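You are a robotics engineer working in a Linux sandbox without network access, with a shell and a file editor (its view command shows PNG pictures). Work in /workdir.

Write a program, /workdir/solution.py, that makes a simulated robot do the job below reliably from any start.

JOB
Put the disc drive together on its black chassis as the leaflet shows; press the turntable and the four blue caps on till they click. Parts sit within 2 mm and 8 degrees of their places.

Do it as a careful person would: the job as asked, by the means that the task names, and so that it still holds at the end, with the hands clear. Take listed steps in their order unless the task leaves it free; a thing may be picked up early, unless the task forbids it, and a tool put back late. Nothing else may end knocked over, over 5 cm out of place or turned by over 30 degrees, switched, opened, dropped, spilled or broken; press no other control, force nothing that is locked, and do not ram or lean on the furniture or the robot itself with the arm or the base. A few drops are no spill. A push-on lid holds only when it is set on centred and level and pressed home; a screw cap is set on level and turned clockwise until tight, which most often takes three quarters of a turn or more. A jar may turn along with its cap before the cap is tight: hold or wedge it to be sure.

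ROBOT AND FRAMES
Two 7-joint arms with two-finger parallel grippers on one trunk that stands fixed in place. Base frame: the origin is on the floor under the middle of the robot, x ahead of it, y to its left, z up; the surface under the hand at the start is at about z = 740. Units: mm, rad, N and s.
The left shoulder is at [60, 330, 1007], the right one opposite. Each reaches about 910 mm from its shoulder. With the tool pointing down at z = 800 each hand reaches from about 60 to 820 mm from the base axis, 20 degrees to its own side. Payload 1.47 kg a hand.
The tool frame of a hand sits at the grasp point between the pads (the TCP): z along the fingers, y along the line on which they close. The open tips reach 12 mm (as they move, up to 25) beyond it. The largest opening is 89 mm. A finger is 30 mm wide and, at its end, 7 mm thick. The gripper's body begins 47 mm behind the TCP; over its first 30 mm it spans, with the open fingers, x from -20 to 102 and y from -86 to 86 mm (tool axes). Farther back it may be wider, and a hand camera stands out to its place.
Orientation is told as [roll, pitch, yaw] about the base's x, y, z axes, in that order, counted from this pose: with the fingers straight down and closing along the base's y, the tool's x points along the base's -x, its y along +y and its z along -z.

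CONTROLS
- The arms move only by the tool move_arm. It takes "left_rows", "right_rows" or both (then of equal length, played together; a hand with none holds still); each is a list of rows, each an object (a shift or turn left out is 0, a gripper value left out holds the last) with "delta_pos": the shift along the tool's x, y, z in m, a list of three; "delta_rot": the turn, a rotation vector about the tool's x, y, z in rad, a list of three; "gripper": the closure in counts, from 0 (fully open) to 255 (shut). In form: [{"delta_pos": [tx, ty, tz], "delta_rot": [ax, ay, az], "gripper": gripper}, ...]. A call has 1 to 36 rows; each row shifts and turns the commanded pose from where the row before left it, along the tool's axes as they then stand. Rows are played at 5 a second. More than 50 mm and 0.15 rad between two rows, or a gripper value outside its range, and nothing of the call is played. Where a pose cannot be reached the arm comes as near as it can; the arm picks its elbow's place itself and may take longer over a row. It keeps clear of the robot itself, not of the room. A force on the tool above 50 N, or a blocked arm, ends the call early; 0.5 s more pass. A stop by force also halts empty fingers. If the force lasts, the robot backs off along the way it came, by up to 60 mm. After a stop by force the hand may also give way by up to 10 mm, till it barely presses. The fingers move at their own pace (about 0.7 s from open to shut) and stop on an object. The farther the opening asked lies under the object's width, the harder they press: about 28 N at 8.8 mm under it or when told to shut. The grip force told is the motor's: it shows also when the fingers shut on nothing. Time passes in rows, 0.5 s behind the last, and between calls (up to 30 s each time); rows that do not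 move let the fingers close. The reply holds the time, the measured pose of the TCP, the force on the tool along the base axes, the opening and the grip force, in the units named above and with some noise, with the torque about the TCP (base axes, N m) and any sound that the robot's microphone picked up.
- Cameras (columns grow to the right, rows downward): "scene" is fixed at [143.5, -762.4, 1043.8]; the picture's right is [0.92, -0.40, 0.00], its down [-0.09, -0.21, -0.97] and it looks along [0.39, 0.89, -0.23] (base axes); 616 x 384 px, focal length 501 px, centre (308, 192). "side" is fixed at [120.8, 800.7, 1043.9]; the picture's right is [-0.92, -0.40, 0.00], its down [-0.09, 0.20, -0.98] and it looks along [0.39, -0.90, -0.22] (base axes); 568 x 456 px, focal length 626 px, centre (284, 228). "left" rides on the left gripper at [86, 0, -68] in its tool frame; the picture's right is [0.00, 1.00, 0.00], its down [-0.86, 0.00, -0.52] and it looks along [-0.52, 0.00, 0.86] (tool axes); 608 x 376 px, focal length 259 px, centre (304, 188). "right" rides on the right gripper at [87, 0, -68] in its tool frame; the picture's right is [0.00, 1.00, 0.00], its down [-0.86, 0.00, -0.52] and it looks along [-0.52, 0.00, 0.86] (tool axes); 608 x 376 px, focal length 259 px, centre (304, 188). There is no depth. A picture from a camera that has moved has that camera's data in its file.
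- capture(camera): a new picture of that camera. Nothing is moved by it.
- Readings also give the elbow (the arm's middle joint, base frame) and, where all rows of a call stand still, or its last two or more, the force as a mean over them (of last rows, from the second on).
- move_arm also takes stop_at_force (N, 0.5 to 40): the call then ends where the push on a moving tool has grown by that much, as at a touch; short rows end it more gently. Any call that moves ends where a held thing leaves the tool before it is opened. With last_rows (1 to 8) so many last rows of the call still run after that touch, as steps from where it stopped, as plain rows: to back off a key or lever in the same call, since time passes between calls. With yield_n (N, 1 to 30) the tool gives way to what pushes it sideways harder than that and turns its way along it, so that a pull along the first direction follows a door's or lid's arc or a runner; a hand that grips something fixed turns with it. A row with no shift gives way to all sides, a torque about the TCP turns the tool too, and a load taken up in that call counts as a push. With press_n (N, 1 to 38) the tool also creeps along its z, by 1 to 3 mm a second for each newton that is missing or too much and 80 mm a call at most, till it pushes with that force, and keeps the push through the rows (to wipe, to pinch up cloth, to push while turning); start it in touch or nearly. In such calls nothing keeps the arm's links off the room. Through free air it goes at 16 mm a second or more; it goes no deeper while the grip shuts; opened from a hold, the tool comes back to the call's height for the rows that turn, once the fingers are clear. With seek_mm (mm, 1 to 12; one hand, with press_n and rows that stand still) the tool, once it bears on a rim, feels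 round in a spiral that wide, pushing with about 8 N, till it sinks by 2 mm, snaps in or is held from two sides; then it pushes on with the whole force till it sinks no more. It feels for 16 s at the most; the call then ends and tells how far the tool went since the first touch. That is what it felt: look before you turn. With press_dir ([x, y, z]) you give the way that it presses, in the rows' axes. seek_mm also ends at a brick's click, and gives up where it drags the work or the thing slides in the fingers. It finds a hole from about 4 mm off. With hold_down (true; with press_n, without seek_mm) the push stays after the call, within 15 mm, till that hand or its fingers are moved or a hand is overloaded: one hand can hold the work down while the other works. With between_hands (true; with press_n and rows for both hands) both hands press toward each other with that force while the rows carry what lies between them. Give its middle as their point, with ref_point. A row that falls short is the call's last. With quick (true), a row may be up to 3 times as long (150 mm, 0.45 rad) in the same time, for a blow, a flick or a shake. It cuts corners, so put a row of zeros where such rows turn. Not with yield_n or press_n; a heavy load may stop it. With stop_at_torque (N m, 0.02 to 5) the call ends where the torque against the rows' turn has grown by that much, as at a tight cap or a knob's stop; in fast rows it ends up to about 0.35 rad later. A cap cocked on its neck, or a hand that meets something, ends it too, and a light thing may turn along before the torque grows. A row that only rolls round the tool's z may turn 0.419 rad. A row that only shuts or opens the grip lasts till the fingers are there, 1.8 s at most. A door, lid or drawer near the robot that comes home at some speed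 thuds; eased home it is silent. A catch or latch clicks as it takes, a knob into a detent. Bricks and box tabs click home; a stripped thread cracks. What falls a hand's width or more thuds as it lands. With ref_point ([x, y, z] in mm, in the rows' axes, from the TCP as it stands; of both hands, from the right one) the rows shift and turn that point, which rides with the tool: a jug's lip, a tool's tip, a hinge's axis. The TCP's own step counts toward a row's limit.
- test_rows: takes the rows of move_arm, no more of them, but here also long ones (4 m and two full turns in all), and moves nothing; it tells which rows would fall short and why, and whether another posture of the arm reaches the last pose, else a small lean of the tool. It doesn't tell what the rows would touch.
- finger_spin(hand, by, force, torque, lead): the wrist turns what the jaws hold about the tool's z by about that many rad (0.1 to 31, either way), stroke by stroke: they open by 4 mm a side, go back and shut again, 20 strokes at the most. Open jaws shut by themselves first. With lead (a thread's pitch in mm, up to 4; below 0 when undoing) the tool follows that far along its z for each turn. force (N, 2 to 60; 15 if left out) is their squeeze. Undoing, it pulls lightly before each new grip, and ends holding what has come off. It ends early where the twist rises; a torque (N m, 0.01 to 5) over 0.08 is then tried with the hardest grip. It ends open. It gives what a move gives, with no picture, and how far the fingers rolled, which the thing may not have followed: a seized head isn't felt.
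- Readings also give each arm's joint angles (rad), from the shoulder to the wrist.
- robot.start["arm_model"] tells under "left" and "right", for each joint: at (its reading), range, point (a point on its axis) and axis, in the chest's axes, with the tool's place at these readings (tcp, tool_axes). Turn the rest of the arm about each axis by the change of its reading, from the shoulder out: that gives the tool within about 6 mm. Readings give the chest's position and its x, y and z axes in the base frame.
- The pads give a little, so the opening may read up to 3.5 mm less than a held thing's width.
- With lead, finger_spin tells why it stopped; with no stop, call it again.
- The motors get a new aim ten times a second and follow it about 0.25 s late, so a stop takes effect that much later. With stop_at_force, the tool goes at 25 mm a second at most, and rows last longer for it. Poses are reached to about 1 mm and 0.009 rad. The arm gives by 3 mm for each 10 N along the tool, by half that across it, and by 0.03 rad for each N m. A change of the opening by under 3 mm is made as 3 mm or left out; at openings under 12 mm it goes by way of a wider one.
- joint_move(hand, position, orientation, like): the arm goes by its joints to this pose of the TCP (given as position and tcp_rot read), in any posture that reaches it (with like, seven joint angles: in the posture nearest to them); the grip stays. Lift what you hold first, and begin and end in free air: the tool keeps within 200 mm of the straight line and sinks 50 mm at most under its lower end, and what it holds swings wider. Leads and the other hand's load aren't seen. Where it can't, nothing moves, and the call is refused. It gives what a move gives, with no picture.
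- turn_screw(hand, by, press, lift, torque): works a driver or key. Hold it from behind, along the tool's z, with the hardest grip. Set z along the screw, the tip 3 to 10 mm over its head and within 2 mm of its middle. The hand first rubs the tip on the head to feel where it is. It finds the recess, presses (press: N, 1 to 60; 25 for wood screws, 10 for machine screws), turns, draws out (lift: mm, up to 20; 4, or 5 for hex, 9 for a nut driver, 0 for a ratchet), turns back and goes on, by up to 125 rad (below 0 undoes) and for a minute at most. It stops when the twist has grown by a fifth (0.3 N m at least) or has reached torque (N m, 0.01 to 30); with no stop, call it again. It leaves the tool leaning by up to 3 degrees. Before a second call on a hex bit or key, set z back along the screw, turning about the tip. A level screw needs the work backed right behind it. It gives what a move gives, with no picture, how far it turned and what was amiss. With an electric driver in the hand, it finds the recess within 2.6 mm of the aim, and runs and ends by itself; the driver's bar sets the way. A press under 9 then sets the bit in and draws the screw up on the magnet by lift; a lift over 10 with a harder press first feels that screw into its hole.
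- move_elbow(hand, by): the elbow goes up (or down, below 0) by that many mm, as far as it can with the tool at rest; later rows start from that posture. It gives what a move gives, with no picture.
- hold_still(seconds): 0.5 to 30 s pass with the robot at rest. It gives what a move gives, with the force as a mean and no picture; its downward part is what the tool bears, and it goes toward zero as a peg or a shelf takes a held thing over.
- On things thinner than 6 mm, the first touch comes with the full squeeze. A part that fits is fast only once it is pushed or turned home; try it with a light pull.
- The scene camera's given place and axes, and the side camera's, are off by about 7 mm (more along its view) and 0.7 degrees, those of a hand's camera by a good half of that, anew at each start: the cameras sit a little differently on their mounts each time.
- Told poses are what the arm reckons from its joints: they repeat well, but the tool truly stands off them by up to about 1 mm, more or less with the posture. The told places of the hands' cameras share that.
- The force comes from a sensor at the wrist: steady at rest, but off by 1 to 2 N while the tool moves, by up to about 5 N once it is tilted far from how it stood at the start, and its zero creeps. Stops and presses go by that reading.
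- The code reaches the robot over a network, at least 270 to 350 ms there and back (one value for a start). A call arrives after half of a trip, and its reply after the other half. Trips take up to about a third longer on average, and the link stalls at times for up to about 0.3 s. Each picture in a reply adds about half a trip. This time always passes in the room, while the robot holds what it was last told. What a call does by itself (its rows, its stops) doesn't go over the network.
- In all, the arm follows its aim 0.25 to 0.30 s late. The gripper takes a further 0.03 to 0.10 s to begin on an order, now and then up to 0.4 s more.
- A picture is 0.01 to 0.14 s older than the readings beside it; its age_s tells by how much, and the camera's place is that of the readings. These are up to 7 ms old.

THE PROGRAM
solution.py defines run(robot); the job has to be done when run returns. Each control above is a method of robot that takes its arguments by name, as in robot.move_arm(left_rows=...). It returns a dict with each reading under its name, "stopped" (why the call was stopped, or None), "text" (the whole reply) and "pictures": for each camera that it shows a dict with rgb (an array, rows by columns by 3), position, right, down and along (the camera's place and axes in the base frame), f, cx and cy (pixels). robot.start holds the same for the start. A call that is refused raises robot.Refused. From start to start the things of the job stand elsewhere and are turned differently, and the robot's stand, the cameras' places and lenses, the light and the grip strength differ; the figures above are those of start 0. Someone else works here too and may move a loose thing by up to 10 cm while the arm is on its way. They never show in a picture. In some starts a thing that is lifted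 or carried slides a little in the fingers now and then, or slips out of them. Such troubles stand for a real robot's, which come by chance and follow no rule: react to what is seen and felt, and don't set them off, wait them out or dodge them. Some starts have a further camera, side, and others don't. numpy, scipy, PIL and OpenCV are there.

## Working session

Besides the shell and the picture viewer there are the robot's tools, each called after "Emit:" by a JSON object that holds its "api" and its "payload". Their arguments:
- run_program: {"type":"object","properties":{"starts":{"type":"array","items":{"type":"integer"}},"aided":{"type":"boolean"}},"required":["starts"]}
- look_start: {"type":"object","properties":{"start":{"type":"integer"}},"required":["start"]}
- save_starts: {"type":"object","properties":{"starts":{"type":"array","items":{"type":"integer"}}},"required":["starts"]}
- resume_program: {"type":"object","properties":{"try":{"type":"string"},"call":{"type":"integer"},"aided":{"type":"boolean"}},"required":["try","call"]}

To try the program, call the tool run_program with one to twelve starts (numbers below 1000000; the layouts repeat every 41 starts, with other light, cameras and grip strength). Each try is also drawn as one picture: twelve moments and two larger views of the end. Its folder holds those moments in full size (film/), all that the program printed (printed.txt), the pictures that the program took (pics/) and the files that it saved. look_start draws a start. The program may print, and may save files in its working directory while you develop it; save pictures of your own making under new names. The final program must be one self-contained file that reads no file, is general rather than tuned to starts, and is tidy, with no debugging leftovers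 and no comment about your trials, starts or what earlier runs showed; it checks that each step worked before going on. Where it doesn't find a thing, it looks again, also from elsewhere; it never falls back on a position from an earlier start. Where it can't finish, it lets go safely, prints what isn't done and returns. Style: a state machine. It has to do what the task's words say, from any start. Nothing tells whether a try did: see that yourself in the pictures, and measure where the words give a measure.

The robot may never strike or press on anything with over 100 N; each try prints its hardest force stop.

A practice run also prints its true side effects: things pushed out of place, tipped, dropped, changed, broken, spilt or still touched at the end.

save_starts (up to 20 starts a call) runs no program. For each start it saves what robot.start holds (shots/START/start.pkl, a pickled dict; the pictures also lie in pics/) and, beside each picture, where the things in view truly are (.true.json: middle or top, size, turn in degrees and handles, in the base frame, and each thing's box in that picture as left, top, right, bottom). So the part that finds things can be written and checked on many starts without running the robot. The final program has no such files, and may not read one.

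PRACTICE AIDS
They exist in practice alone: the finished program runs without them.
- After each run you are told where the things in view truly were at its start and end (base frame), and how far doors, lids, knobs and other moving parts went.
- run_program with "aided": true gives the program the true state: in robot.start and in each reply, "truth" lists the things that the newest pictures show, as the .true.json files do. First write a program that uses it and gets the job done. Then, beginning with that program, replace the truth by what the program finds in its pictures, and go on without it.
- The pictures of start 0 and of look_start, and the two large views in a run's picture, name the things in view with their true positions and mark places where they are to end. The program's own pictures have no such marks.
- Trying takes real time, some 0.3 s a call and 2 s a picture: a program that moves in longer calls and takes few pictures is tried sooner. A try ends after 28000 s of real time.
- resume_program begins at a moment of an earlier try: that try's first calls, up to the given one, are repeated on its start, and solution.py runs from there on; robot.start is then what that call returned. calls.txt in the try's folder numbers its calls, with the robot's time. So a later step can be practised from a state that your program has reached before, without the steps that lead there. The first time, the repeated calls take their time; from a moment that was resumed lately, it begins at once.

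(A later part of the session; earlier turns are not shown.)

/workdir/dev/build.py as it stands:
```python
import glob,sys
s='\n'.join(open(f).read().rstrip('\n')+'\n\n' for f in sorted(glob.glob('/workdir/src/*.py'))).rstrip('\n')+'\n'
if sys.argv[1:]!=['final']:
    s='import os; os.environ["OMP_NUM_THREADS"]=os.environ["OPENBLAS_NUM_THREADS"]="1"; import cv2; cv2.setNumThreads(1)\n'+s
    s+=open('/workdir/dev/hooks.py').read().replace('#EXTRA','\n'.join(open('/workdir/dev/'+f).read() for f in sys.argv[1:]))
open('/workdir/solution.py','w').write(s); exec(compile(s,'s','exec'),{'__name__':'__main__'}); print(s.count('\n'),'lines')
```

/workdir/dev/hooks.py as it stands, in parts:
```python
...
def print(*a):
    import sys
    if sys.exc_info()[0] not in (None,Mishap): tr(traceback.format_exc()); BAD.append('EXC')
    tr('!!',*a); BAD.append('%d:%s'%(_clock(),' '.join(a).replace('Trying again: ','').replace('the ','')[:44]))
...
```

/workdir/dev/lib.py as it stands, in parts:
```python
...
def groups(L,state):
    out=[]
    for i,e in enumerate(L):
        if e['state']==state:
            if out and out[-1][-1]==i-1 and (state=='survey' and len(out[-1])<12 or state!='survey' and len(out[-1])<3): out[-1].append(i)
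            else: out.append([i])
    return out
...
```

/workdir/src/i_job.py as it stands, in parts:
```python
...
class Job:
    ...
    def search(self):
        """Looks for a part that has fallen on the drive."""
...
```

```bash
cd /workdir; ls -d runs/* | tail -1; cut -c1-200 runs/013_start139/trace.txt; tail -3 runs/013_start139/calls.txt
```

```text
runs/013_start139
right True [ 469.6 -379.8  899.6] [ 2.5 -1.  -2.2  1.2 -0.5  2.3 -2.8]
    elbow r [ 2.5 -1.  -2.2  1.2 -0.5  2.3 -2.8] -> [ 2.5 -1.  -2.2  1.2 -0.5  2.2 -2.8] tool [0.  0.2 0. ]
right True [ 440.3 -330.3  880.6] [ 2.4 -1.1 -2.2  1.3 -0.2  2.2 -2.5]
    elbow r [ 2.4 -1.1 -2.2  1.3 -0.2  2.2 -2.5] -> [ 2.9 -0.8 -2.9  1.3  0.1  2.2 -2.9] tool [ 0.5 -0.6  0.1]
right True [598.9 -99.4 849.3] [ 2.9 -0.7 -2.3  1.7 -0.6  1.1  0.1]
    elbow r [ 2.9 -0.7 -2.3  1.7 -0.6  1.1  0.1] -> [ 3.  -0.6 -2.5  1.7 -0.4  1.   0. ] tool [-0.1 -0.3 -0.1]
    untangle r [ 3.  -0.6 -2.5  1.7 -0.4  1.   0. ] -> [ 0.2 -0.4  0.   2.3  0.   1.3 -1. ] [ 420.1 -249.3 1020.1]
clock: 23.6
left_position: [443.8, 131.9, 1030.5]
left_tcp_rot: [0.0, 0.0, 0.0]
left_wrist_force: [-0.3, -0.4, 0.3]
left_mean force: [-0.24, -0.29, 0.09]
left_torque: [0.07, -0.04, 0.01]
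left_grip_width: 88.8
left_grip_force: 0.1
left_joint angles: [0.873, -0.169, -0.367, 2.028, -0.063, 1.272, -2.61
True [ 600.5 -101.3  850. ] [ 0.3  0.5  0.1  1.7 -0.1  0.9 -0.2]
    untangle r [ 0.3  0.5  0.1  1.7 -0.1  0.9 -0.2] -> [ 0.2 -0.4  0.   2.3  0.   1.3 -1. ] [ 420.  -250.  1019.7]
left True [469.4 380.3 899.6] [-0.3  0.8  0.4  1.3 -0.2  2.2 -3.1]
left True [440.4 330.2 880.4] [-0.4  0.9  0.4  1.3  0.   2.2 -2.8]
left True [600.2  99.7 849.3] [ 0.4  0.5  0.   1.7 -0.   0.9 -0.2]
    untangle l [ 0.4  0.5  0.   1.7 -0.   0.9 -0.2] -> [ 0.2 -0.4 -0.   2.3 -0.   1.3 -1. ] [ 419.8  249.9 1019.9]
clock: 50.4
left_position: [419.8, 249.9, 1019.9]
left_tcp_rot: [-0.002, 0.0, 1.901]
left_wrist_force: [-0.1, -0.1, -0.2]
left_mean force: [-0.31, 0.07, -0.15]
left_torque: [0.02, -0.02, 0.01]
left_grip_width: 88.8
left_grip_force: 0.0
left_joint angles: [0.239, -0.372, -0.017, 2.258, -0.007, 1.255,
True [600.   99.5 849.8] [ 0.3  0.5  0.1  1.7 -0.   0.9 -0.2]
    untangle l [ 0.3  0.5  0.1  1.7 -0.   0.9 -0.2] -> [ 0.2 -0.4  0.   2.3 -0.   1.3 -1. ] [ 419.6  250.3 1020. ]
23 56.9 s joint_move
24 58.2 s move_arm
25 60.5 s move_arm
```

```bash
cd /workdir; python dev/build.py
(timeout 500 python dev/fake.py 30 0.02 5 > /tmp/o1 2>&1 &); timeout 500 python dev/fake.py 19 0.0 1 2>&1 | cut -c1-400; sleep 20; cut -c1-400 /tmp/o1; pkill -f fake.py
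```

```text
1750 lines
914:The drive is assembled. real 157 cpu 156
19 clock 914 undone []
```

```bash
cd /workdir; grep -E -A4 '\*\*|!!' /tmp/fake30/trace.txt | cut -c1-130 | tail -30; tail -5 /tmp/fake30/trace.txt | cut -c1-130
```

```text
**moved
!! Trying again: the fingers missed the damper.
recover[damper] t224 #54
survey[damper] t229 #54
  stock 12 + 3 chassis [580.8  50.  749.1]
  cpu 28
--
**drop
    mv l t345  at [628.8  73.7 830.4] miss [ 2.6 23.4  2.5] F [0. 0. 0.] w 3.6 the held thing left the tool 
!! Trying again: the held thing left the tool.
recover[deck] t345 #81
survey[deck] t349 #81
    large 0.44  [-0.1 -0.1  1.2]
  stock 11 + 4 chassis [580.9  50.  749.2]
--
**moved
    pre 0.03 [-2.5 -3.3  0. ]
!! Trying again: the sled is not where it was.
recover[sled] t516 #124
survey[sled] t521 #124
  stock 8 + 7 chassis [580.9  50.  749.3]
examine[sled] t562 #136
--
**slip
    like 0.26
!! Trying again: the sled slid in the fingers.
recover[sled] t587 #142
set_down[sled] t591 #142
    down left [0.  0.  8.6] stop
examine[sled] t598 #142
    like 0.97
    down left [-0.  -0.   4.4] stop
    like 0.99
    down left [ 0. -0.  0.] 
examine[small gear] t700 #163
```

Emit:
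{"api": "run_program", "payload": {"starts": [167,170,172,176,179,182,183,194,198,199,200,204], "aided": true}}

```text
start 167: the program ran to its end; ended at 1234 s after 815 calls; force stops 0; side effects: none; picture: runs/014_start167/film.png
truly, at the start (base frame, mm): rubber damper middle [474.0, 45.0, 754.0], turned 143.0 degrees; rubber damper middle [485.0, -91.0, 754.0], turned 150.0 degrees; rubber damper middle [376.0, -59.0, 746.0], turned 123.0 degrees; rubber damper middle [373.0, 98.0, 746.0], turned -101.0 degrees; steel deck middle [584.0, 230.0, 763.0], turned 60.0 degrees; spindle motor middle [644.0, 76.0, 760.0], turned 36.0 degrees; feed motor middle [375.0, -312.0, 749.0], turned -167.0 degrees; small gear middle [371.0, -206.0, 746.0], turned -65.0 degrees; large gear middle [618.0, -307.0, 754.0], turned 38.0 degrees; laser sled middle [477.0, -32.0, 756.0], turned 62.0 degrees; retaining cap middle [450.0, -211.0, 754.0], turned -105.0 degrees; retaining cap middle [685.0, -111.0, 754.0], turned 92.0 degrees; retaining cap middle [491.0, -212.0, 754.0], turned -104.0 degrees; retaining cap middle [371.0, -100.0, 747.0], turned -84.0 degrees; turntable middle [681.0, -153.0, 754.0], turned 39.0 degrees; green antistatic board middle [541.0, -50.0, 747.0], turned -90.0 degrees
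truly, at the end (base frame, mm): rubber damper middle [627.0, 6.0, 758.0], turned 149.0 degrees; rubber damper middle [544.0, -103.0, 758.0], turned 152.0 degrees; rubber damper middle [545.0, 7.0, 758.0], turned -106.0 degrees; rubber damper middle [626.0, -104.0, 758.0], turned -134.0 degrees; steel deck middle [586.0, -49.0, 774.0], turned -91.0 degrees; spindle motor middle [590.0, -15.0, 778.0], turned 25.0 degrees; feed motor middle [555.0, -20.0, 775.0], turned -143.0 degrees; small gear middle [552.0, -38.0, 779.0], turned 0.0 degrees; large gear middle [556.0, -60.0, 779.0], turned 67.0 degrees; laser sled middle [589.0, -70.0, 776.0], turned 89.0 degrees; retaining cap middle [626.0, -104.0, 772.0], turned -104.0 degrees; retaining cap middle [544.0, -103.0, 772.0], turned 99.0 degrees; retaining cap middle [627.0, 6.0, 772.0], turned -91.0 degrees; retaining cap middle [545.0, 7.0, 772.0], turned -55.0 degrees; turntable middle [590.0, -15.0, 788.0], turned 47.0 degrees; yellow duster middle [585.0, -614.0, 762.0], its own corners [[638.0, -559.0, 741.0], [683.0, -644.0, 743.0], [553.0, -582.0, 792.0], [533.0, -539.0, 741.0]], 20% lying open
803:cap does not go in.|1233:The drive is assembled. real 1480 cpu 147

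start 170: the program ran to its end; ended at 1059 s after 720 calls; force stops 0; side effects: none; picture: runs/014_start170/film.png
truly, at the start (base frame, mm): rubber damper middle [428.0, 58.0, 747.0], turned -92.0 degrees; rubber damper middle [542.0, 115.0, 754.0], turned 111.0 degrees; rubber damper middle [451.0, 112.0, 754.0], turned 100.0 degrees; rubber damper middle [760.0, -146.0, 746.0], turned -30.0 degrees; steel deck middle [635.0, 94.0, 765.0], turned -109.0 degrees; spindle motor middle [527.0, -77.0, 760.0], turned -164.0 degrees; feed motor middle [492.0, -320.0, 757.0], turned 75.0 degrees; small gear middle [452.0, -327.0, 754.0], turned -52.0 degrees; large gear middle [546.0, -412.0, 754.0], turned 85.0 degrees; laser sled middle [508.0, -130.0, 756.0], turned -101.0 degrees; retaining cap middle [709.0, -313.0, 754.0], turned 74.0 degrees; retaining cap middle [524.0, -20.0, 754.0], turned -168.0 degrees; retaining cap middle [670.0, -404.0, 754.0], turned 64.0 degrees; retaining cap middle [449.0, -244.0, 754.0], turned -87.0 degrees; turntable middle [544.0, -228.0, 754.0], turned -32.0 degrees; green antistatic board middle [591.0, -100.0, 747.0], turned -90.0 degrees
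truly, at the end (base frame, mm): rubber damper middle [674.0, -42.0, 758.0], turned -159.0 degrees; rubber damper middle [592.0, -42.0, 758.0], turned 97.0 degrees; rubber damper middle [673.0, -152.0, 758.0], turned 66.0 degrees; rubber damper middle [591.0, -152.0, 758.0], turned -26.0 degrees; steel deck middle [633.0, -97.0, 774.0], turned -91.0 degrees; spindle motor middle [637.0, -63.0, 778.0], turned -169.0 degrees; feed motor middle [602.0, -69.0, 775.0], turned 107.0 degrees; small gear middle [600.0, -86.0, 779.0], turned -33.0 degrees; large gear middle [604.0, -108.0, 779.0], turned 128.0 degrees; laser sled middle [637.0, -117.0, 776.0], turned -91.0 degrees; retaining cap middle [591.0, -152.0, 772.0], turned 87.0 degrees; retaining cap middle [674.0, -42.0, 772.0], turned 179.0 degrees; retaining cap middle [592.0, -42.0, 772.0], turned 102.0 degrees; retaining cap middle [673.0, -152.0, 772.0], turned -82.0 degrees; turntable middle [637.0, -63.0, 788.0], turned -17.0 degrees; yellow duster middle [635.0, -665.0, 762.0], its own corners [[688.0, -609.0, 741.0], [733.0, -694.0, 743.0], [603.0, -632.0, 792.0], [583.0, -589.0, 741.0]], 20% lying open
1058:The drive is assembled. real 1265 cpu 128

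start 172: the program ran to its end; ended at 1402 s after 888 calls; force stops 0; side effects: none; picture: runs/014_start172/film.png
truly, at the start (base frame, mm): rubber damper middle [527.0, 80.0, 754.0], turned -29.0 degrees; rubber damper middle [740.0, 243.0, 754.0], turned -43.0 degrees; rubber damper middle [483.0, 333.0, 754.0], turned 165.0 degrees; rubber damper middle [728.0, 90.0, 754.0], turned -179.0 degrees; steel deck middle [595.0, 278.0, 763.0], turned 39.0 degrees; spindle motor middle [469.0, 43.0, 760.0], turned -100.0 degrees; feed motor middle [766.0, -284.0, 748.0], turned 93.0 degrees; small gear middle [546.0, -117.0, 754.0], turned -12.0 degrees; large gear middle [422.0, -321.0, 746.0], turned -79.0 degrees; laser sled middle [639.0, -257.0, 756.0], turned -176.0 degrees; retaining cap middle [540.0, -55.0, 754.0], turned 57.0 degrees; retaining cap middle [490.0, -248.0, 754.0], turned -143.0 degrees; retaining cap middle [644.0, -321.0, 754.0], turned -45.0 degrees; retaining cap middle [718.0, -197.0, 754.0], turned -5.0 degrees; turntable middle [735.0, -46.0, 754.0], turned 24.0 degrees; green antistatic board middle [591.0, 0.0, 747.0], turned -90.0 degrees
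truly, at the end (base frame, mm): rubber damper middle [678.0, 57.0, 758.0], turned -16.0 degrees; rubber damper middle [596.0, 58.0, 758.0], turned 44.0 degrees; rubber damper middle [676.0, -53.0, 758.0], turned 131.0 degrees; rubber damper middle [594.0, -52.0, 758.0], turned 89.0 degrees; steel deck middle [636.0, 2.0, 774.0], turned -91.0 degrees; spindle motor middle [640.0, 36.0, 778.0], turned -93.0 degrees; feed motor middle [605.0, 31.0, 775.0], turned 148.0 degrees; small gear middle [603.0, 14.0, 779.0], turned -4.0 degrees; large gear middle [607.0, -9.0, 779.0], turned 35.0 degrees; laser sled middle [640.0, -19.0, 776.0], turned -91.0 degrees; retaining cap middle [678.0, 57.0, 772.0], turned 72.0 degrees; retaining cap middle [676.0, -53.0, 772.0], turned -132.0 degrees; retaining cap middle [594.0, -52.0, 772.0], turned -24.0 degrees; retaining cap middle [596.0, 58.0, 772.0], turned 22.0 degrees; turntable middle [640.0, 36.0, 788.0], turned 39.0 degrees; yellow duster middle [635.0, -565.0, 762.0], its own corners [[688.0, -509.0, 741.0], [733.0, -594.0, 743.0], [603.0, -532.0, 792.0], [583.0, -489.0, 741.0]], 20% lying open
258:damper slid in fingers.|810:turntable can't be gripped as it lies.|918:turntable slid in fingers.|1401:The drive is assembled. real 1625 cpu 156

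start 176: the program ran to its end; ended at 1289 s after 827 calls; force stops 0; side effects: none; picture: runs/014_start176/film.png
truly, at the start (base frame, mm): rubber damper middle [470.0, 380.0, 754.0], turned 81.0 degrees; rubber damper middle [658.0, 243.0, 746.0], turned 149.0 degrees; rubber damper middle [350.0, -21.0, 754.0], turned -97.0 degrees; rubber damper middle [413.0, 18.0, 754.0], turned 70.0 degrees; steel deck middle [365.0, 419.0, 758.0], turned 15.0 degrees; spindle motor middle [410.0, 71.0, 760.0], turned -29.0 degrees; feed motor middle [662.0, 24.0, 748.0], turned 90.0 degrees; small gear middle [643.0, 111.0, 754.0], turned -68.0 degrees; large gear middle [631.0, -69.0, 754.0], turned 132.0 degrees; laser sled middle [343.0, 89.0, 756.0], turned -51.0 degrees; retaining cap middle [374.0, -210.0, 754.0], turned 65.0 degrees; retaining cap middle [480.0, 227.0, 754.0], turned 173.0 degrees; retaining cap middle [434.0, 155.0, 754.0], turned 35.0 degrees; retaining cap middle [659.0, -155.0, 746.0], turned 112.0 degrees; turntable middle [474.0, -177.0, 754.0], turned 81.0 degrees; green antistatic board middle [491.0, 100.0, 747.0], turned -90.0 degrees
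truly, at the end (base frame, mm): rubber damper middle [575.0, 45.0, 758.0], turned 59.0 degrees; rubber damper middle [493.0, 45.0, 758.0], turned 157.0 degrees; rubber damper middle [574.0, 155.0, 758.0], turned -65.0 degrees; rubber damper middle [492.0, 155.0, 758.0], turned 99.0 degrees; steel deck middle [534.0, 99.0, 774.0], turned -90.0 degrees; spindle motor middle [538.0, 134.0, 778.0], turned -17.0 degrees; feed motor middle [503.0, 127.0, 775.0], turned 86.0 degrees; small gear middle [501.0, 110.0, 779.0], turned -68.0 degrees; large gear middle [505.0, 87.0, 779.0], turned 147.0 degrees; laser sled middle [538.0, 77.0, 776.0], turned -90.0 degrees; retaining cap middle [492.0, 155.0, 772.0], turned 86.0 degrees; retaining cap middle [574.0, 155.0, 772.0], turned 171.0 degrees; retaining cap middle [575.0, 45.0, 772.0], turned 26.0 degrees; retaining cap middle [493.0, 45.0, 772.0], turned 123.0 degrees; turntable middle [538.0, 134.0, 788.0], turned 100.0 degrees; yellow duster middle [535.0, -464.0, 762.0], its own corners [[588.0, -409.0, 741.0], [633.0, -494.0, 743.0], [503.0, -432.0, 792.0], [483.0, -389.0, 741.0]], 20% lying open
154:damper slid in fingers.|337:damper slid in fingers.|768:large gear is not where it was.|1289:The drive is assembled. real 1528 cpu 188

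start 179: the program ran to its end; ended at 1276 s after 820 calls; force stops 0; side effects: none; picture: runs/014_start179/film.png
truly, at the start (base frame, mm): rubber damper middle [473.0, 226.0, 746.0], turned -141.0 degrees; rubber damper middle [722.0, 153.0, 754.0], turned -82.0 degrees; rubber damper middle [573.0, 187.0, 754.0], turned -54.0 degrees; rubber damper middle [709.0, -82.0, 754.0], turned 24.0 degrees; steel deck middle [559.0, 358.0, 758.0], turned 115.0 degrees; spindle motor middle [578.0, 72.0, 760.0], turned -57.0 degrees; feed motor middle [604.0, -283.0, 757.0], turned 100.0 degrees; small gear middle [560.0, -135.0, 754.0], turned 108.0 degrees; large gear middle [808.0, 103.0, 746.0], turned 152.0 degrees; laser sled middle [527.0, -226.0, 756.0], turned 31.0 degrees; retaining cap middle [780.0, 35.0, 754.0], turned 172.0 degrees; retaining cap middle [744.0, -107.0, 754.0], turned 131.0 degrees; retaining cap middle [783.0, -83.0, 754.0], turned -17.0 degrees; retaining cap middle [596.0, -27.0, 754.0], turned -144.0 degrees; turntable middle [533.0, -298.0, 754.0], turned -101.0 degrees
truly, at the end (base frame, mm): rubber damper middle [726.0, -6.0, 758.0], turned -172.0 degrees; rubber damper middle [645.0, 104.0, 758.0], turned 131.0 degrees; rubber damper middle [727.0, 104.0, 758.0], turned -56.0 degrees; rubber damper middle [644.0, -6.0, 758.0], turned -15.0 degrees; steel deck middle [686.0, 48.0, 774.0], turned -90.0 degrees; spindle motor middle [690.0, 82.0, 778.0], turned -36.0 degrees; feed motor middle [656.0, 76.0, 775.0], turned 131.0 degrees; small gear middle [653.0, 59.0, 779.0], turned 128.0 degrees; large gear middle [657.0, 37.0, 779.0], turned 136.0 degrees; laser sled middle [690.0, 27.0, 776.0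], turned 90.0 degrees; retaining cap middle [727.0, 104.0, 772.0], turned 175.0 degrees; retaining cap middle [645.0, 104.0, 772.0], turned 141.0 degrees; retaining cap middle [644.0, -6.0, 772.0], turned -55.0 degrees; retaining cap middle [726.0, -6.0, 772.0], turned -155.0 degrees; turntable middle [690.0, 82.0, 788.0], turned -67.0 degrees; yellow duster middle [685.0, -515.0, 762.0], its own corners [[738.0, -459.0, 741.0], [783.0, -544.0, 743.0], [653.0, -482.0, 792.0], [633.0, -439.0, 741.0]], 20% lying open
156:damper slid in fingers.|456:spindle motor is not where it was.|1275:The drive is assembled. real 1518 cpu 164

start 182: the program ran to its end; ended at 1153 s after 734 calls; force stops 0; side effects: none; picture: runs/014_start182/film.png
truly, at the start (base frame, mm): rubber damper middle [457.0, 317.0, 754.0], turned 19.0 degrees; rubber damper middle [442.0, -47.0, 754.0], turned 94.0 degrees; rubber damper middle [686.0, 52.0, 754.0], turned -171.0 degrees; rubber damper middle [705.0, -14.0, 747.0], turned 91.0 degrees; steel deck middle [564.0, 221.0, 765.0], turned -115.0 degrees; spindle motor middle [680.0, -192.0, 760.0], turned -107.0 degrees; feed motor middle [486.0, -68.0, 757.0], turned 154.0 degrees; small gear middle [461.0, -310.0, 754.0], turned -178.0 degrees; large gear middle [449.0, -358.0, 751.0], turned 161.0 degrees; laser sled middle [388.0, -69.0, 756.0], turned -155.0 degrees; retaining cap middle [375.0, -349.0, 746.0], turned -136.0 degrees; retaining cap middle [394.0, -167.0, 754.0], turned -84.0 degrees; retaining cap middle [638.0, -183.0, 754.0], turned 136.0 degrees; retaining cap middle [548.0, -261.0, 754.0], turned 136.0 degrees; turntable middle [553.0, -150.0, 754.0], turned 35.0 degrees; green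 antistatic board middle [541.0, 0.0, 747.0], turned -90.0 degrees
truly, at the end (base frame, mm): rubber damper middle [627.0, -53.0, 758.0], turned -4.0 degrees; rubber damper middle [626.0, 57.0, 758.0], turned 103.0 degrees; rubber damper middle [544.0, 56.0, 758.0], turned -58.0 degrees; rubber damper middle [544.0, -54.0, 758.0], turned 166.0 degrees; steel deck middle [586.0, 2.0, 774.0], turned -90.0 degrees; spindle motor middle [589.0, 35.0, 778.0], turned -82.0 degrees; feed motor middle [555.0, 29.0, 775.0], turned 158.0 degrees; small gear middle [553.0, 12.0, 779.0], turned -166.0 degrees; large gear middle [557.0, -10.0, 779.0], turned -163.0 degrees; laser sled middle [590.0, -20.0, 776.0], turned -90.0 degrees; retaining cap middle [626.0, -53.0, 772.0], turned -93.0 degrees; retaining cap middle [626.0, 57.0, 772.0], turned -77.0 degrees; retaining cap middle [544.0, -53.0, 772.0], turned 149.0 degrees; retaining cap middle [544.0, 57.0, 772.0], turned 179.0 degrees; turntable middle [589.0, 35.0, 788.0], turned 55.0 degrees; yellow duster middle [585.0, -564.0, 762.0], its own corners [[638.0, -509.0, 741.0], [683.0, -594.0, 743.0], [553.0, -532.0, 792.0], [533.0, -489.0, 741.0]], 20% lying open
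1152:The drive is assembled. real 1352 cpu 129

start 183: the program ran to its end; ended at 1227 s after 802 calls; force stops 0; side effects: none; picture: runs/014_start183/film.png
truly, at the start (base frame, mm): rubber damper middle [539.0, 148.0, 754.0], turned 97.0 degrees; rubber damper middle [441.0, 77.0, 754.0], turned 69.0 degrees; rubber damper middle [400.0, -153.0, 754.0], turned 120.0 degrees; rubber damper middle [586.0, -246.0, 754.0], turned -136.0 degrees; steel deck middle [567.0, 67.0, 764.0], turned -175.0 degrees; spindle motor middle [646.0, -410.0, 760.0], turned 77.0 degrees; feed motor middle [517.0, -281.0, 757.0], turned -165.0 degrees; small gear middle [391.0, -30.0, 754.0], turned 145.0 degrees; large gear middle [671.0, -37.0, 754.0], turned 101.0 degrees; laser sled middle [440.0, -209.0, 756.0], turned 77.0 degrees; retaining cap middle [669.0, -75.0, 754.0], turned -12.0 degrees; retaining cap middle [704.0, -238.0, 747.0], turned -83.0 degrees; retaining cap middle [547.0, -227.0, 754.0], turned -102.0 degrees; retaining cap middle [428.0, -407.0, 754.0], turned 77.0 degrees; turntable middle [556.0, -462.0, 750.0], turned 82.0 degrees; green antistatic board middle [541.0, -100.0, 747.0], turned -90.0 degrees
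truly, at the end (base frame, mm): rubber damper middle [542.0, -153.0, 758.0], turned 3.0 degrees; rubber damper middle [624.0, -153.0, 758.0], turned 36.0 degrees; rubber damper middle [625.0, -43.0, 758.0], turned 115.0 degrees; rubber damper middle [543.0, -43.0, 758.0], turned -127.0 degrees; steel deck middle [584.0, -98.0, 774.0], turned -90.0 degrees; spindle motor middle [587.0, -64.0, 778.0], turned 109.0 degrees; feed motor middle [553.0, -70.0, 775.0], turned -152.0 degrees; small gear middle [551.0, -87.0, 779.0], turned 133.0 degrees; large gear middle [555.0, -110.0, 779.0], turned 89.0 degrees; laser sled middle [588.0, -120.0, 776.0], turned 90.0 degrees; retaining cap middle [543.0, -153.0, 772.0], turned -14.0 degrees; retaining cap middle [543.0, -43.0, 772.0], turned 4.0 degrees; retaining cap middle [625.0, -43.0, 772.0], turned -90.0 degrees; retaining cap middle [625.0, -153.0, 772.0], turned 102.0 degrees; turntable middle [587.0, -64.0, 788.0], turned 113.0 degrees; yellow duster middle [585.0, -664.0, 762.0], its own corners [[638.0, -609.0, 741.0], [683.0, -694.0, 743.0], [553.0, -632.0, 792.0], [533.0, -589.0, 741.0]], 20% lying open
1095:cap slid in fingers.|1226:The drive is assembled. real 1387 cpu 117

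start 194: the program ran to its end; ended at 1249 s after 813 calls; force stops 0; side effects: none; picture: runs/014_start194/film.png
truly, at the start (base frame, mm): rubber damper middle [578.0, 358.0, 754.0], turned -149.0 degrees; rubber damper middle [488.0, 223.0, 754.0], turned -166.0 degrees; rubber damper middle [398.0, 359.0, 754.0], turned -152.0 degrees; rubber damper middle [457.0, 55.0, 754.0], turned -134.0 degrees; steel deck middle [636.0, 242.0, 764.0], turned -19.0 degrees; spindle motor middle [502.0, -124.0, 760.0], turned 91.0 degrees; feed motor middle [496.0, -187.0, 757.0], turned -16.0 degrees; small gear middle [704.0, 110.0, 750.0], turned -33.0 degrees; large gear middle [388.0, 60.0, 754.0], turned 128.0 degrees; laser sled middle [599.0, -306.0, 755.0], turned 111.0 degrees; retaining cap middle [528.0, -278.0, 754.0], turned 91.0 degrees; retaining cap middle [399.0, -251.0, 754.0], turned 55.0 degrees; retaining cap middle [694.0, -234.0, 754.0], turned 153.0 degrees; retaining cap middle [459.0, -16.0, 754.0], turned -91.0 degrees; turntable middle [439.0, -194.0, 754.0], turned -105.0 degrees; green antistatic board middle [541.0, 50.0, 747.0], turned -90.0 degrees
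truly, at the end (base frame, mm): rubber damper middle [543.0, -5.0, 758.0], turned 171.0 degrees; rubber damper middle [626.0, 104.0, 758.0], turned -169.0 degrees; rubber damper middle [625.0, -6.0, 758.0], turned -175.0 degrees; rubber damper middle [544.0, 105.0, 758.0], turned -121.0 degrees; steel deck middle [585.0, 49.0, 774.0], turned -91.0 degrees; spindle motor middle [589.0, 83.0, 778.0], turned 112.0 degrees; feed motor middle [554.0, 78.0, 775.0], turned 5.0 degrees; small gear middle [552.0, 60.0, 779.0], turned -29.0 degrees; large gear middle [556.0, 37.0, 779.0], turned 129.0 degrees; laser sled middle [589.0, 27.0, 776.0], turned 89.0 degrees; retaining cap middle [544.0, 105.0, 772.0], turned 120.0 degrees; retaining cap middle [626.0, 104.0, 772.0], turned 20.0 degrees; retaining cap middle [543.0, -5.0, 772.0], turned 177.0 degrees; retaining cap middle [625.0, -6.0, 772.0], turned -75.0 degrees; turntable middle [589.0, 83.0, 788.0], turned -82.0 degrees; yellow duster middle [585.0, -514.0, 762.0], its own corners [[638.0, -459.0, 741.0], [683.0, -544.0, 743.0], [553.0, -482.0, 792.0], [533.0, -439.0, 741.0]], 20% lying open
821:stopped in row 8 (right hand): held thing le|1248:The drive is assembled. real 1428 cpu 143

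start 198: the program ran to its end; ended at 1223 s after 788 calls; force stops 0; side effects: none; picture: runs/014_start198/film.png
truly, at the start (base frame, mm): rubber damper middle [373.0, 328.0, 746.0], turned -20.0 degrees; rubber damper middle [687.0, 149.0, 754.0], turned 8.0 degrees; rubber damper middle [416.0, 308.0, 754.0], turned -74.0 degrees; rubber damper middle [455.0, -14.0, 754.0], turned 113.0 degrees; steel deck middle [607.0, 271.0, 765.0], turned -135.0 degrees; spindle motor middle [706.0, -102.0, 757.0], turned -27.0 degrees; feed motor middle [484.0, -68.0, 757.0], turned -65.0 degrees; small gear middle [450.0, -248.0, 754.0], turned 126.0 degrees; large gear middle [429.0, 52.0, 754.0], turned -109.0 degrees; laser sled middle [703.0, -169.0, 753.0], turned 147.0 degrees; retaining cap middle [407.0, -289.0, 754.0], turned 60.0 degrees; retaining cap middle [496.0, -162.0, 754.0], turned -90.0 degrees; retaining cap middle [662.0, -101.0, 754.0], turned -105.0 degrees; retaining cap middle [487.0, -247.0, 754.0], turned 2.0 degrees; turntable middle [432.0, -105.0, 754.0], turned -18.0 degrees; green antistatic board middle [541.0, 50.0, 747.0], turned -90.0 degrees
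truly, at the end (base frame, mm): rubber damper middle [627.0, -3.0, 758.0], turned -54.0 degrees; rubber damper middle [544.0, -2.0, 758.0], turned -3.0 degrees; rubber damper middle [627.0, 107.0, 758.0], turned -94.0 degrees; rubber damper middle [545.0, 108.0, 758.0], turned 129.0 degrees; steel deck middle [586.0, 53.0, 774.0], turned -90.0 degrees; spindle motor middle [590.0, 87.0, 778.0], turned -26.0 degrees; feed motor middle [556.0, 81.0, 775.0], turned -58.0 degrees; small gear middle [553.0, 64.0, 779.0], turned 143.0 degrees; large gear middle [557.0, 41.0, 779.0], turned -102.0 degrees; laser sled middle [590.0, 30.0, 776.0], turned 89.0 degrees; retaining cap middle [626.0, -3.0, 772.0], turned 94.0 degrees; retaining cap middle [545.0, 108.0, 772.0], turned -65.0 degrees; retaining cap middle [544.0, -2.0, 772.0], turned -88.0 degrees; retaining cap middle [627.0, 107.0, 772.0], turned 31.0 degrees; turntable middle [590.0, 87.0, 788.0], turned -6.0 degrees; yellow duster middle [585.0, -514.0, 762.0], its own corners [[638.0, -459.0, 741.0], [683.0, -544.0, 743.0], [553.0, -482.0, 792.0], [533.0, -439.0, 741.0]], 20% lying open
1222:The drive is assembled. real 1410 cpu 136

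start 199: the program ran to its end; ended at 1245 s after 810 calls; force stops 0; side effects: none; picture: runs/014_start199/film.png
truly, at the start (base frame, mm): rubber damper middle [493.0, 182.0, 754.0], turned 52.0 degrees; rubber damper middle [487.0, 320.0, 754.0], turned 69.0 degrees; rubber damper middle [544.0, -78.0, 754.0], turned -110.0 degrees; rubber damper middle [569.0, 121.0, 754.0], turned 36.0 degrees; steel deck middle [696.0, 193.0, 763.0], turned 71.0 degrees; spindle motor middle [647.0, -125.0, 760.0], turned 20.0 degrees; feed motor middle [449.0, -77.0, 757.0], turned 39.0 degrees; small gear middle [570.0, -316.0, 754.0], turned -179.0 degrees; large gear middle [733.0, -22.0, 754.0], turned 126.0 degrees; laser sled middle [723.0, -150.0, 756.0], turned -57.0 degrees; retaining cap middle [443.0, -170.0, 754.0], turned -14.0 degrees; retaining cap middle [549.0, -196.0, 754.0], turned -59.0 degrees; retaining cap middle [419.0, -284.0, 747.0], turned 92.0 degrees; retaining cap middle [441.0, -3.0, 754.0], turned 8.0 degrees; turntable middle [651.0, -327.0, 754.0], turned 78.0 degrees; green antistatic board middle [591.0, 0.0, 747.0], turned -90.0 degrees
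truly, at the end (base frame, mm): rubber damper middle [677.0, 56.0, 758.0], turned 48.0 degrees; rubber damper middle [676.0, -54.0, 758.0], turned 38.0 degrees; rubber damper middle [594.0, -54.0, 758.0], turned -107.0 degrees; rubber damper middle [595.0, 56.0, 758.0], turned 26.0 degrees; steel deck middle [635.0, 1.0, 774.0], turned -90.0 degrees; spindle motor middle [639.0, 35.0, 778.0], turned 32.0 degrees; feed motor middle [604.0, 30.0, 775.0], turned 44.0 degrees; small gear middle [602.0, 12.0, 779.0], turned -154.0 degrees; large gear middle [606.0, -11.0, 779.0], turned 114.0 degrees; laser sled middle [640.0, -20.0, 776.0], turned 90.0 degrees; retaining cap middle [676.0, 56.0, 772.0], turned 9.0 degrees; retaining cap middle [594.0, -54.0, 772.0], turned -50.0 degrees; retaining cap middle [676.0, -54.0, 772.0], turned 127.0 degrees; retaining cap middle [594.0, 56.0, 772.0], turned 19.0 degrees; turntable middle [639.0, 35.0, 788.0], turned 116.0 degrees; yellow duster middle [635.0, -565.0, 762.0], its own corners [[688.0, -509.0, 741.0], [733.0, -594.0, 743.0], [603.0, -532.0, 792.0], [583.0, -489.0, 741.0]], 20% lying open
353:stopped in row 6 (left hand): held thing lef|1245:The drive is assembled. real 1427 cpu 133

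start 200: the program ran to its end; ended at 1062 s after 704 calls; force stops 0; side effects: none; picture: runs/014_start200/film.png
truly, at the start (base frame, mm): rubber damper middle [589.0, 84.0, 754.0], turned 43.0 degrees; rubber damper middle [521.0, 170.0, 754.0], turned 134.0 degrees; rubber damper middle [504.0, 209.0, 754.0], turned 114.0 degrees; rubber damper middle [804.0, 119.0, 746.0], turned -70.0 degrees; steel deck middle [666.0, 224.0, 764.0], turned 154.0 degrees; spindle motor middle [552.0, -356.0, 760.0], turned -121.0 degrees; feed motor middle [772.0, -230.0, 757.0], turned -170.0 degrees; small gear middle [471.0, -164.0, 746.0], turned -19.0 degrees; large gear middle [779.0, -299.0, 754.0], turned 117.0 degrees; laser sled middle [729.0, -272.0, 756.0], turned -30.0 degrees; retaining cap middle [788.0, -20.0, 754.0], turned 145.0 degrees; retaining cap middle [600.0, -387.0, 754.0], turned -80.0 degrees; retaining cap middle [730.0, -173.0, 754.0], turned 6.0 degrees; retaining cap middle [663.0, -362.0, 754.0], turned -144.0 degrees; turntable middle [736.0, -403.0, 753.0], turned -13.0 degrees; green antistatic board middle [641.0, -50.0, 747.0], turned -90.0 degrees
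truly, at the end (base frame, mm): rubber damper middle [727.0, 7.0, 758.0], turned 47.0 degrees; rubber damper middle [645.0, 6.0, 758.0], turned 127.0 degrees; rubber damper middle [728.0, -103.0, 758.0], turned 84.0 degrees; rubber damper middle [647.0, -104.0, 758.0], turned -112.0 degrees; steel deck middle [687.0, -48.0, 774.0], turned -89.0 degrees; spindle motor middle [690.0, -14.0, 778.0], turned -91.0 degrees; feed motor middle [655.0, -21.0, 775.0], turned -101.0 degrees; small gear middle [653.0, -38.0, 779.0], turned 102.0 degrees; large gear middle [658.0, -61.0, 779.0], turned 112.0 degrees; laser sled middle [691.0, -70.0, 776.0], turned -89.0 degrees; retaining cap middle [646.0, -104.0, 772.0], turned 141.0 degrees; retaining cap middle [728.0, -103.0, 772.0], turned -54.0 degrees; retaining cap middle [645.0, 6.0, 772.0], turned 30.0 degrees; retaining cap middle [727.0, 7.0, 772.0], turned -119.0 degrees; turntable middle [690.0, -14.0, 788.0], turned 30.0 degrees; yellow duster middle [685.0, -615.0, 762.0], its own corners [[738.0, -559.0, 741.0], [783.0, -644.0, 743.0], [653.0, -582.0, 792.0], [633.0, -539.0, 741.0]], 20% lying open
1062:The drive is assembled. real 1265 cpu 118

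start 204: the program ran to its end; ended at 1208 s after 785 calls; force stops 0; side effects: none; picture: runs/014_start204/film.png
truly, at the start (base frame, mm): rubber damper middle [348.0, 18.0, 754.0], turned 124.0 degrees; rubber damper middle [439.0, 101.0, 754.0], turned 76.0 degrees; rubber damper middle [351.0, 195.0, 754.0], turned 38.0 degrees; rubber damper middle [384.0, -140.0, 754.0], turned 3.0 degrees; steel deck middle [452.0, 251.0, 758.0], turned 169.0 degrees; spindle motor middle [440.0, -218.0, 760.0], turned 63.0 degrees; feed motor middle [662.0, -93.0, 748.0], turned 100.0 degrees; small gear middle [486.0, 11.0, 754.0], turned -151.0 degrees; large gear middle [373.0, -264.0, 754.0], turned -38.0 degrees; laser sled middle [328.0, -339.0, 754.0], turned -178.0 degrees; retaining cap middle [531.0, -421.0, 754.0], turned 36.0 degrees; retaining cap middle [444.0, -92.0, 754.0], turned -111.0 degrees; retaining cap middle [385.0, -38.0, 754.0], turned 118.0 degrees; retaining cap middle [326.0, -179.0, 746.0], turned 179.0 degrees; turntable middle [447.0, -304.0, 754.0], turned -173.0 degrees; green antistatic board middle [491.0, -100.0, 747.0], turned -90.0 degrees
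truly, at the end (base frame, mm): rubber damper middle [492.0, -42.0, 758.0], turned 98.0 degrees; rubber damper middle [492.0, -152.0, 758.0], turned 62.0 degrees; rubber damper middle [574.0, -152.0, 758.0], turned -15.0 degrees; rubber damper middle [574.0, -42.0, 758.0], turned 3.0 degrees; steel deck middle [533.0, -97.0, 774.0], turned -90.0 degrees; spindle motor middle [537.0, -63.0, 778.0], turned 66.0 degrees; feed motor middle [502.0, -69.0, 775.0], turned 17.0 degrees; small gear middle [500.0, -86.0, 779.0], turned -167.0 degrees; large gear middle [504.0, -109.0, 779.0], turned -16.0 degrees; laser sled middle [537.0, -119.0, 776.0], turned -91.0 degrees; retaining cap middle [491.0, -152.0, 772.0], turned 74.0 degrees; retaining cap middle [492.0, -42.0, 772.0], turned -100.0 degrees; retaining cap middle [574.0, -43.0, 772.0], turned 106.0 degrees; retaining cap middle [573.0, -153.0, 772.0], turned -91.0 degrees; turntable middle [537.0, -63.0, 788.0], turned -140.0 degrees; yellow duster middle [535.0, -664.0, 762.0], its own corners [[588.0, -609.0, 741.0], [633.0, -694.0, 743.0], [503.0, -632.0, 792.0], [483.0, -589.0, 741.0]], 20% lying open
1208:The drive is assembled. real 1438 cpu 153
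```

```bash
cd /workdir; f(){ grep -v -E "elbow|mv . t[0-9]+  at .*w 0.0" runs/$1/trace.txt | grep -B$3 -A$4 -E "!!.*($2)" | grep -v -E "^(recover|  cpu)" | sed -E 's/ +/ /g; s/\[ /[/g; s/ \]/]/g; s/stopped in row [0-9]+ \([a-z ]+\): //; s/\.([] ])/\1/g' | cut -c1-130; echo; }; f 014_start167 "not go in" 21 22; f 014_start172 "be gripped" 8 22; f 014_start176 "not where" 3 6;  f 014_start179 "not where" 3 6
cat > dev/st.py <<'E'
import re,sys,glob,collections
R=collections.defaultdict(list); F=collections.defaultdict(list); other=collections.Counter()
for d in sorted(glob.glob(f'/workdir/runs/{sys.argv[1]}*')):
    cur=None
    for l in open(d+'/trace.txt'):
        m=re.match(r'([a-z_]+)\[(.*?)\]',l)
        if m:
            cur,k=m.groups()
            if cur=='insert': R[k].append(0)
            if cur=='press': F[k].append([0,False])
        elif cur=='insert' and 'down left' in l: R[k][-1]+=1
        elif cur=='press' and ' F [' in l:
            F[k][-1][0]=max(F[k][-1][0],float(re.search(r'F \[(.*?)\]',l)[1].split()[2])); F[k][-1][1]|='snap' in l
        elif ' F [' in l and max(map(lambda x:abs(float(x)),re.search(r'F \[(.*?)\]',l)[1].split()))>9: print(d[-12:],cur,k,re.sub(' +',' ',l)[:150].rstrip())
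        for w in('doubt','cannot','untangle','sits False','missed ','odd '):
            if w in l: other[w]+=1
for k in R: print(k,sorted(collections.Counter(R[k]).items()))
for k in F: print(k,len(F[k]),'max',max(f for f,_ in F[k]),'min',min(f for f,_ in F[k]),'nosnap',[f for f,s in F[k] if not s])
print(other)
E
python dev/st.py 014
```

```text
press[turntable] t699 #122
examine[cap] t722 #122
 rec cap True [371.4 -100.4 746.5] tilt 0 e0.48 p0.64 TRUE cap d[-0.4 0.4 0.5] tilt 87
 plan right SEAT cost 0.8 w14 lean -0 world lean -0 at [7 0 28.4]
pick[cap] t732 #125
 pre 0.62 [-0.6 -0.1 -0]
insert[cap] t745 #127
 like 0.83
 down left [0.6 0.2 12.2] stop
 like 0.86
 down left [-0.2 0.1 11.9] stop
 like 0.87
 down left [0.2 0.3 11.4] stop
 like 0.88
 down left [0.1 0 11.5] stop
 like 0.89
 down left [-0.2 -0.3 11.9] stop
 like 0.88
 down left [0.2 0.7 11.7] stop
 like 0.79
 down left [0.1 0.1 11.4] stop
!! Trying again: the cap does not go in.
set_down[cap] t806 #134
 down left [-0 0.5 2.9] stop
inspect[cap] t816 #134
examine[feed motor] t816 #134
 confirmed feed motor [-1.1 0 0.5] e0.57 p0.26 TRUE feed motor d[-0.1 -0.9 -0.7] tilt 0
inspect[feed motor] t826 #137
examine[sled] t826 #137
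 confirmed sled [-0.7 0.4 0.3] e0.61 p0.77 TRUE sled d[0.3 -0.7 -0.7] tilt 0
inspect[sled] t838 #140
examine[small gear] t838 #140
 confirmed small gear [-0.3 0.3 0.3] e0.52 p0.68 TRUE small gear d[0.1 -0.8 -0.7] tilt 0
inspect[small gear] t849 #143
examine[large gear] t849 #143
 confirmed large gear [0 -0.2 0.3] e0.60 p0.10 TRUE large gear d[-0.1 -0.2 -0.7] tilt 0
examine[cap] t860 #146
 rec cap True [449.7 -210.6 754.4] tilt 0 e0.56 p0.79 TRUE cap d[0.3 -0.4 -0.4] tilt 0
 nb cap True [490.8 -211.6 754.4] tilt 0 e0.54 p0.80 TRUE cap d[0.2 -0.4 -0.4] tilt 0
 plan right SEAT cost 0.5 w14 lean -0 world lean 0 at [0 0 28.4]
pick[cap] t872 #149
 pre 0.79 [-0.2 0 -0.1]
insert[cap] t886 #151

 pre 0.73 [-0 -0.1 0.1]
insert[large gear] t770 #125
 like 0.78
 down left [0.2 -0 0.3] 
examine[large gear] t787 #126
 confirmed large gear [-0.2 0.2 0.3] e0.61 p0.15 TRUE large gear d[0.3 -0.5 -1.2] tilt 0
examine[turntable] t797 #129
 rec turntable True [734.6 -45.4 753.8] tilt 1 e0.69 p0.79 TRUE turntable d[0.4 -0.6 0.2] tilt 0
!! Trying again: the turntable can't be gripped as it lies.
survey[turntable] t821 #132
 stock 5 + 10 chassis [630.3 -0.7 748.6]
examine[turntable] t872 #144
 rec turntable True [735.4 -46 753.8] tilt 0 e0.67 p0.82 TRUE turntable d[-0.4 -0 0.2] tilt 0
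 plan right SEAT cost 3.8 w15 lean -10 world lean -10 at [-13.5 0 32.1]
pick[turntable] t895 #147
 pre 0.94 [-0.9 0.2 -0]
insert[turntable] t916 #149
 like 0.25
!! Trying again: the turntable slid in the fingers.
set_down[turntable] t922 #150
 down left [0.2 0.3 2.1] stop
examine[turntable] t933 #150
 rec turntable True [491.2 0.6 753.8] tilt 0 e0.69 p0.83 TRUE turntable d[-0.2 -0.6 0.2] tilt 0
 plan right SEAT cost 1.9 w15 lean -0 world lean 0 at [4 0 32.2]
pick[turntable] t942 #153
 pre 0.97 [-0.1 -0.1 -0]
insert[turntable] t954 #155
 like 0.92
 down left [-0.1 0.4 4.3] stop

 confirmed small gear [-0.2 -0 0] e0.54 p0.65 TRUE small gear d[0.2 -0.4 0.8] tilt 0
examine[large gear] t756 #123
 rec large gear False [324.3 413.8 747.4] tilt 141 e0.08 p-0.96 TRUE cap d[155.7 -186.8 6.6] tilt 0
!! Trying again: the large gear is not where it was.
survey[large gear] t776 #126
 stock 6 + 9 chassis [529.8 99.8 748.3]
examine[large gear] t828 #138
 rec large gear True [630.5 -68.7 754.7] tilt 0 e0.60 p0.47 TRUE large gear d[0.5 -0.3 -0.7] tilt 0
 plan right SEAT cost 2.9 w12 lean -0 world lean -0 at [4 0 32.9]

 sits True [0.6 0.2 -0] tilt 0.4 yaw -0.0
examine[spindle motor] t443 #73
 rec spindle motor False [578.1 72.3 761.6] tilt 2 e0.04 p0.83 TRUE damper d[61.9 33.7 -3.6] tilt 0
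!! Trying again: the spindle motor is not where it was.
survey[spindle motor] t466 #76
 stock 10 + 5 chassis [680.5 51.4 747.5]
examine[spindle motor] t518 #88
 rec spindle motor True [515.8 27.8 760.1] tilt 0 e0.64 p0.87 TRUE spindle motor d[0.2 0.2 -0.1] tilt 0

damper [(0, 3), (1, 27), (2, 22)]
deck [(0, 1), (1, 12)]
spindle motor [(1, 9), (2, 3)]
feed motor [(1, 9), (2, 3)]
sled [(1, 12)]
small gear [(1, 12)]
large gear [(1, 12)]
turntable [(0, 1), (1, 12)]
cap [(0, 2), (1, 46), (2, 2), (7, 1)]
turntable 12 max 33.8 min 19.9 nosnap []
cap 48 max 28.0 min 11.7 nosnap []
Counter({'doubt': 26, 'sits False': 21, 'odd ': 3})
```

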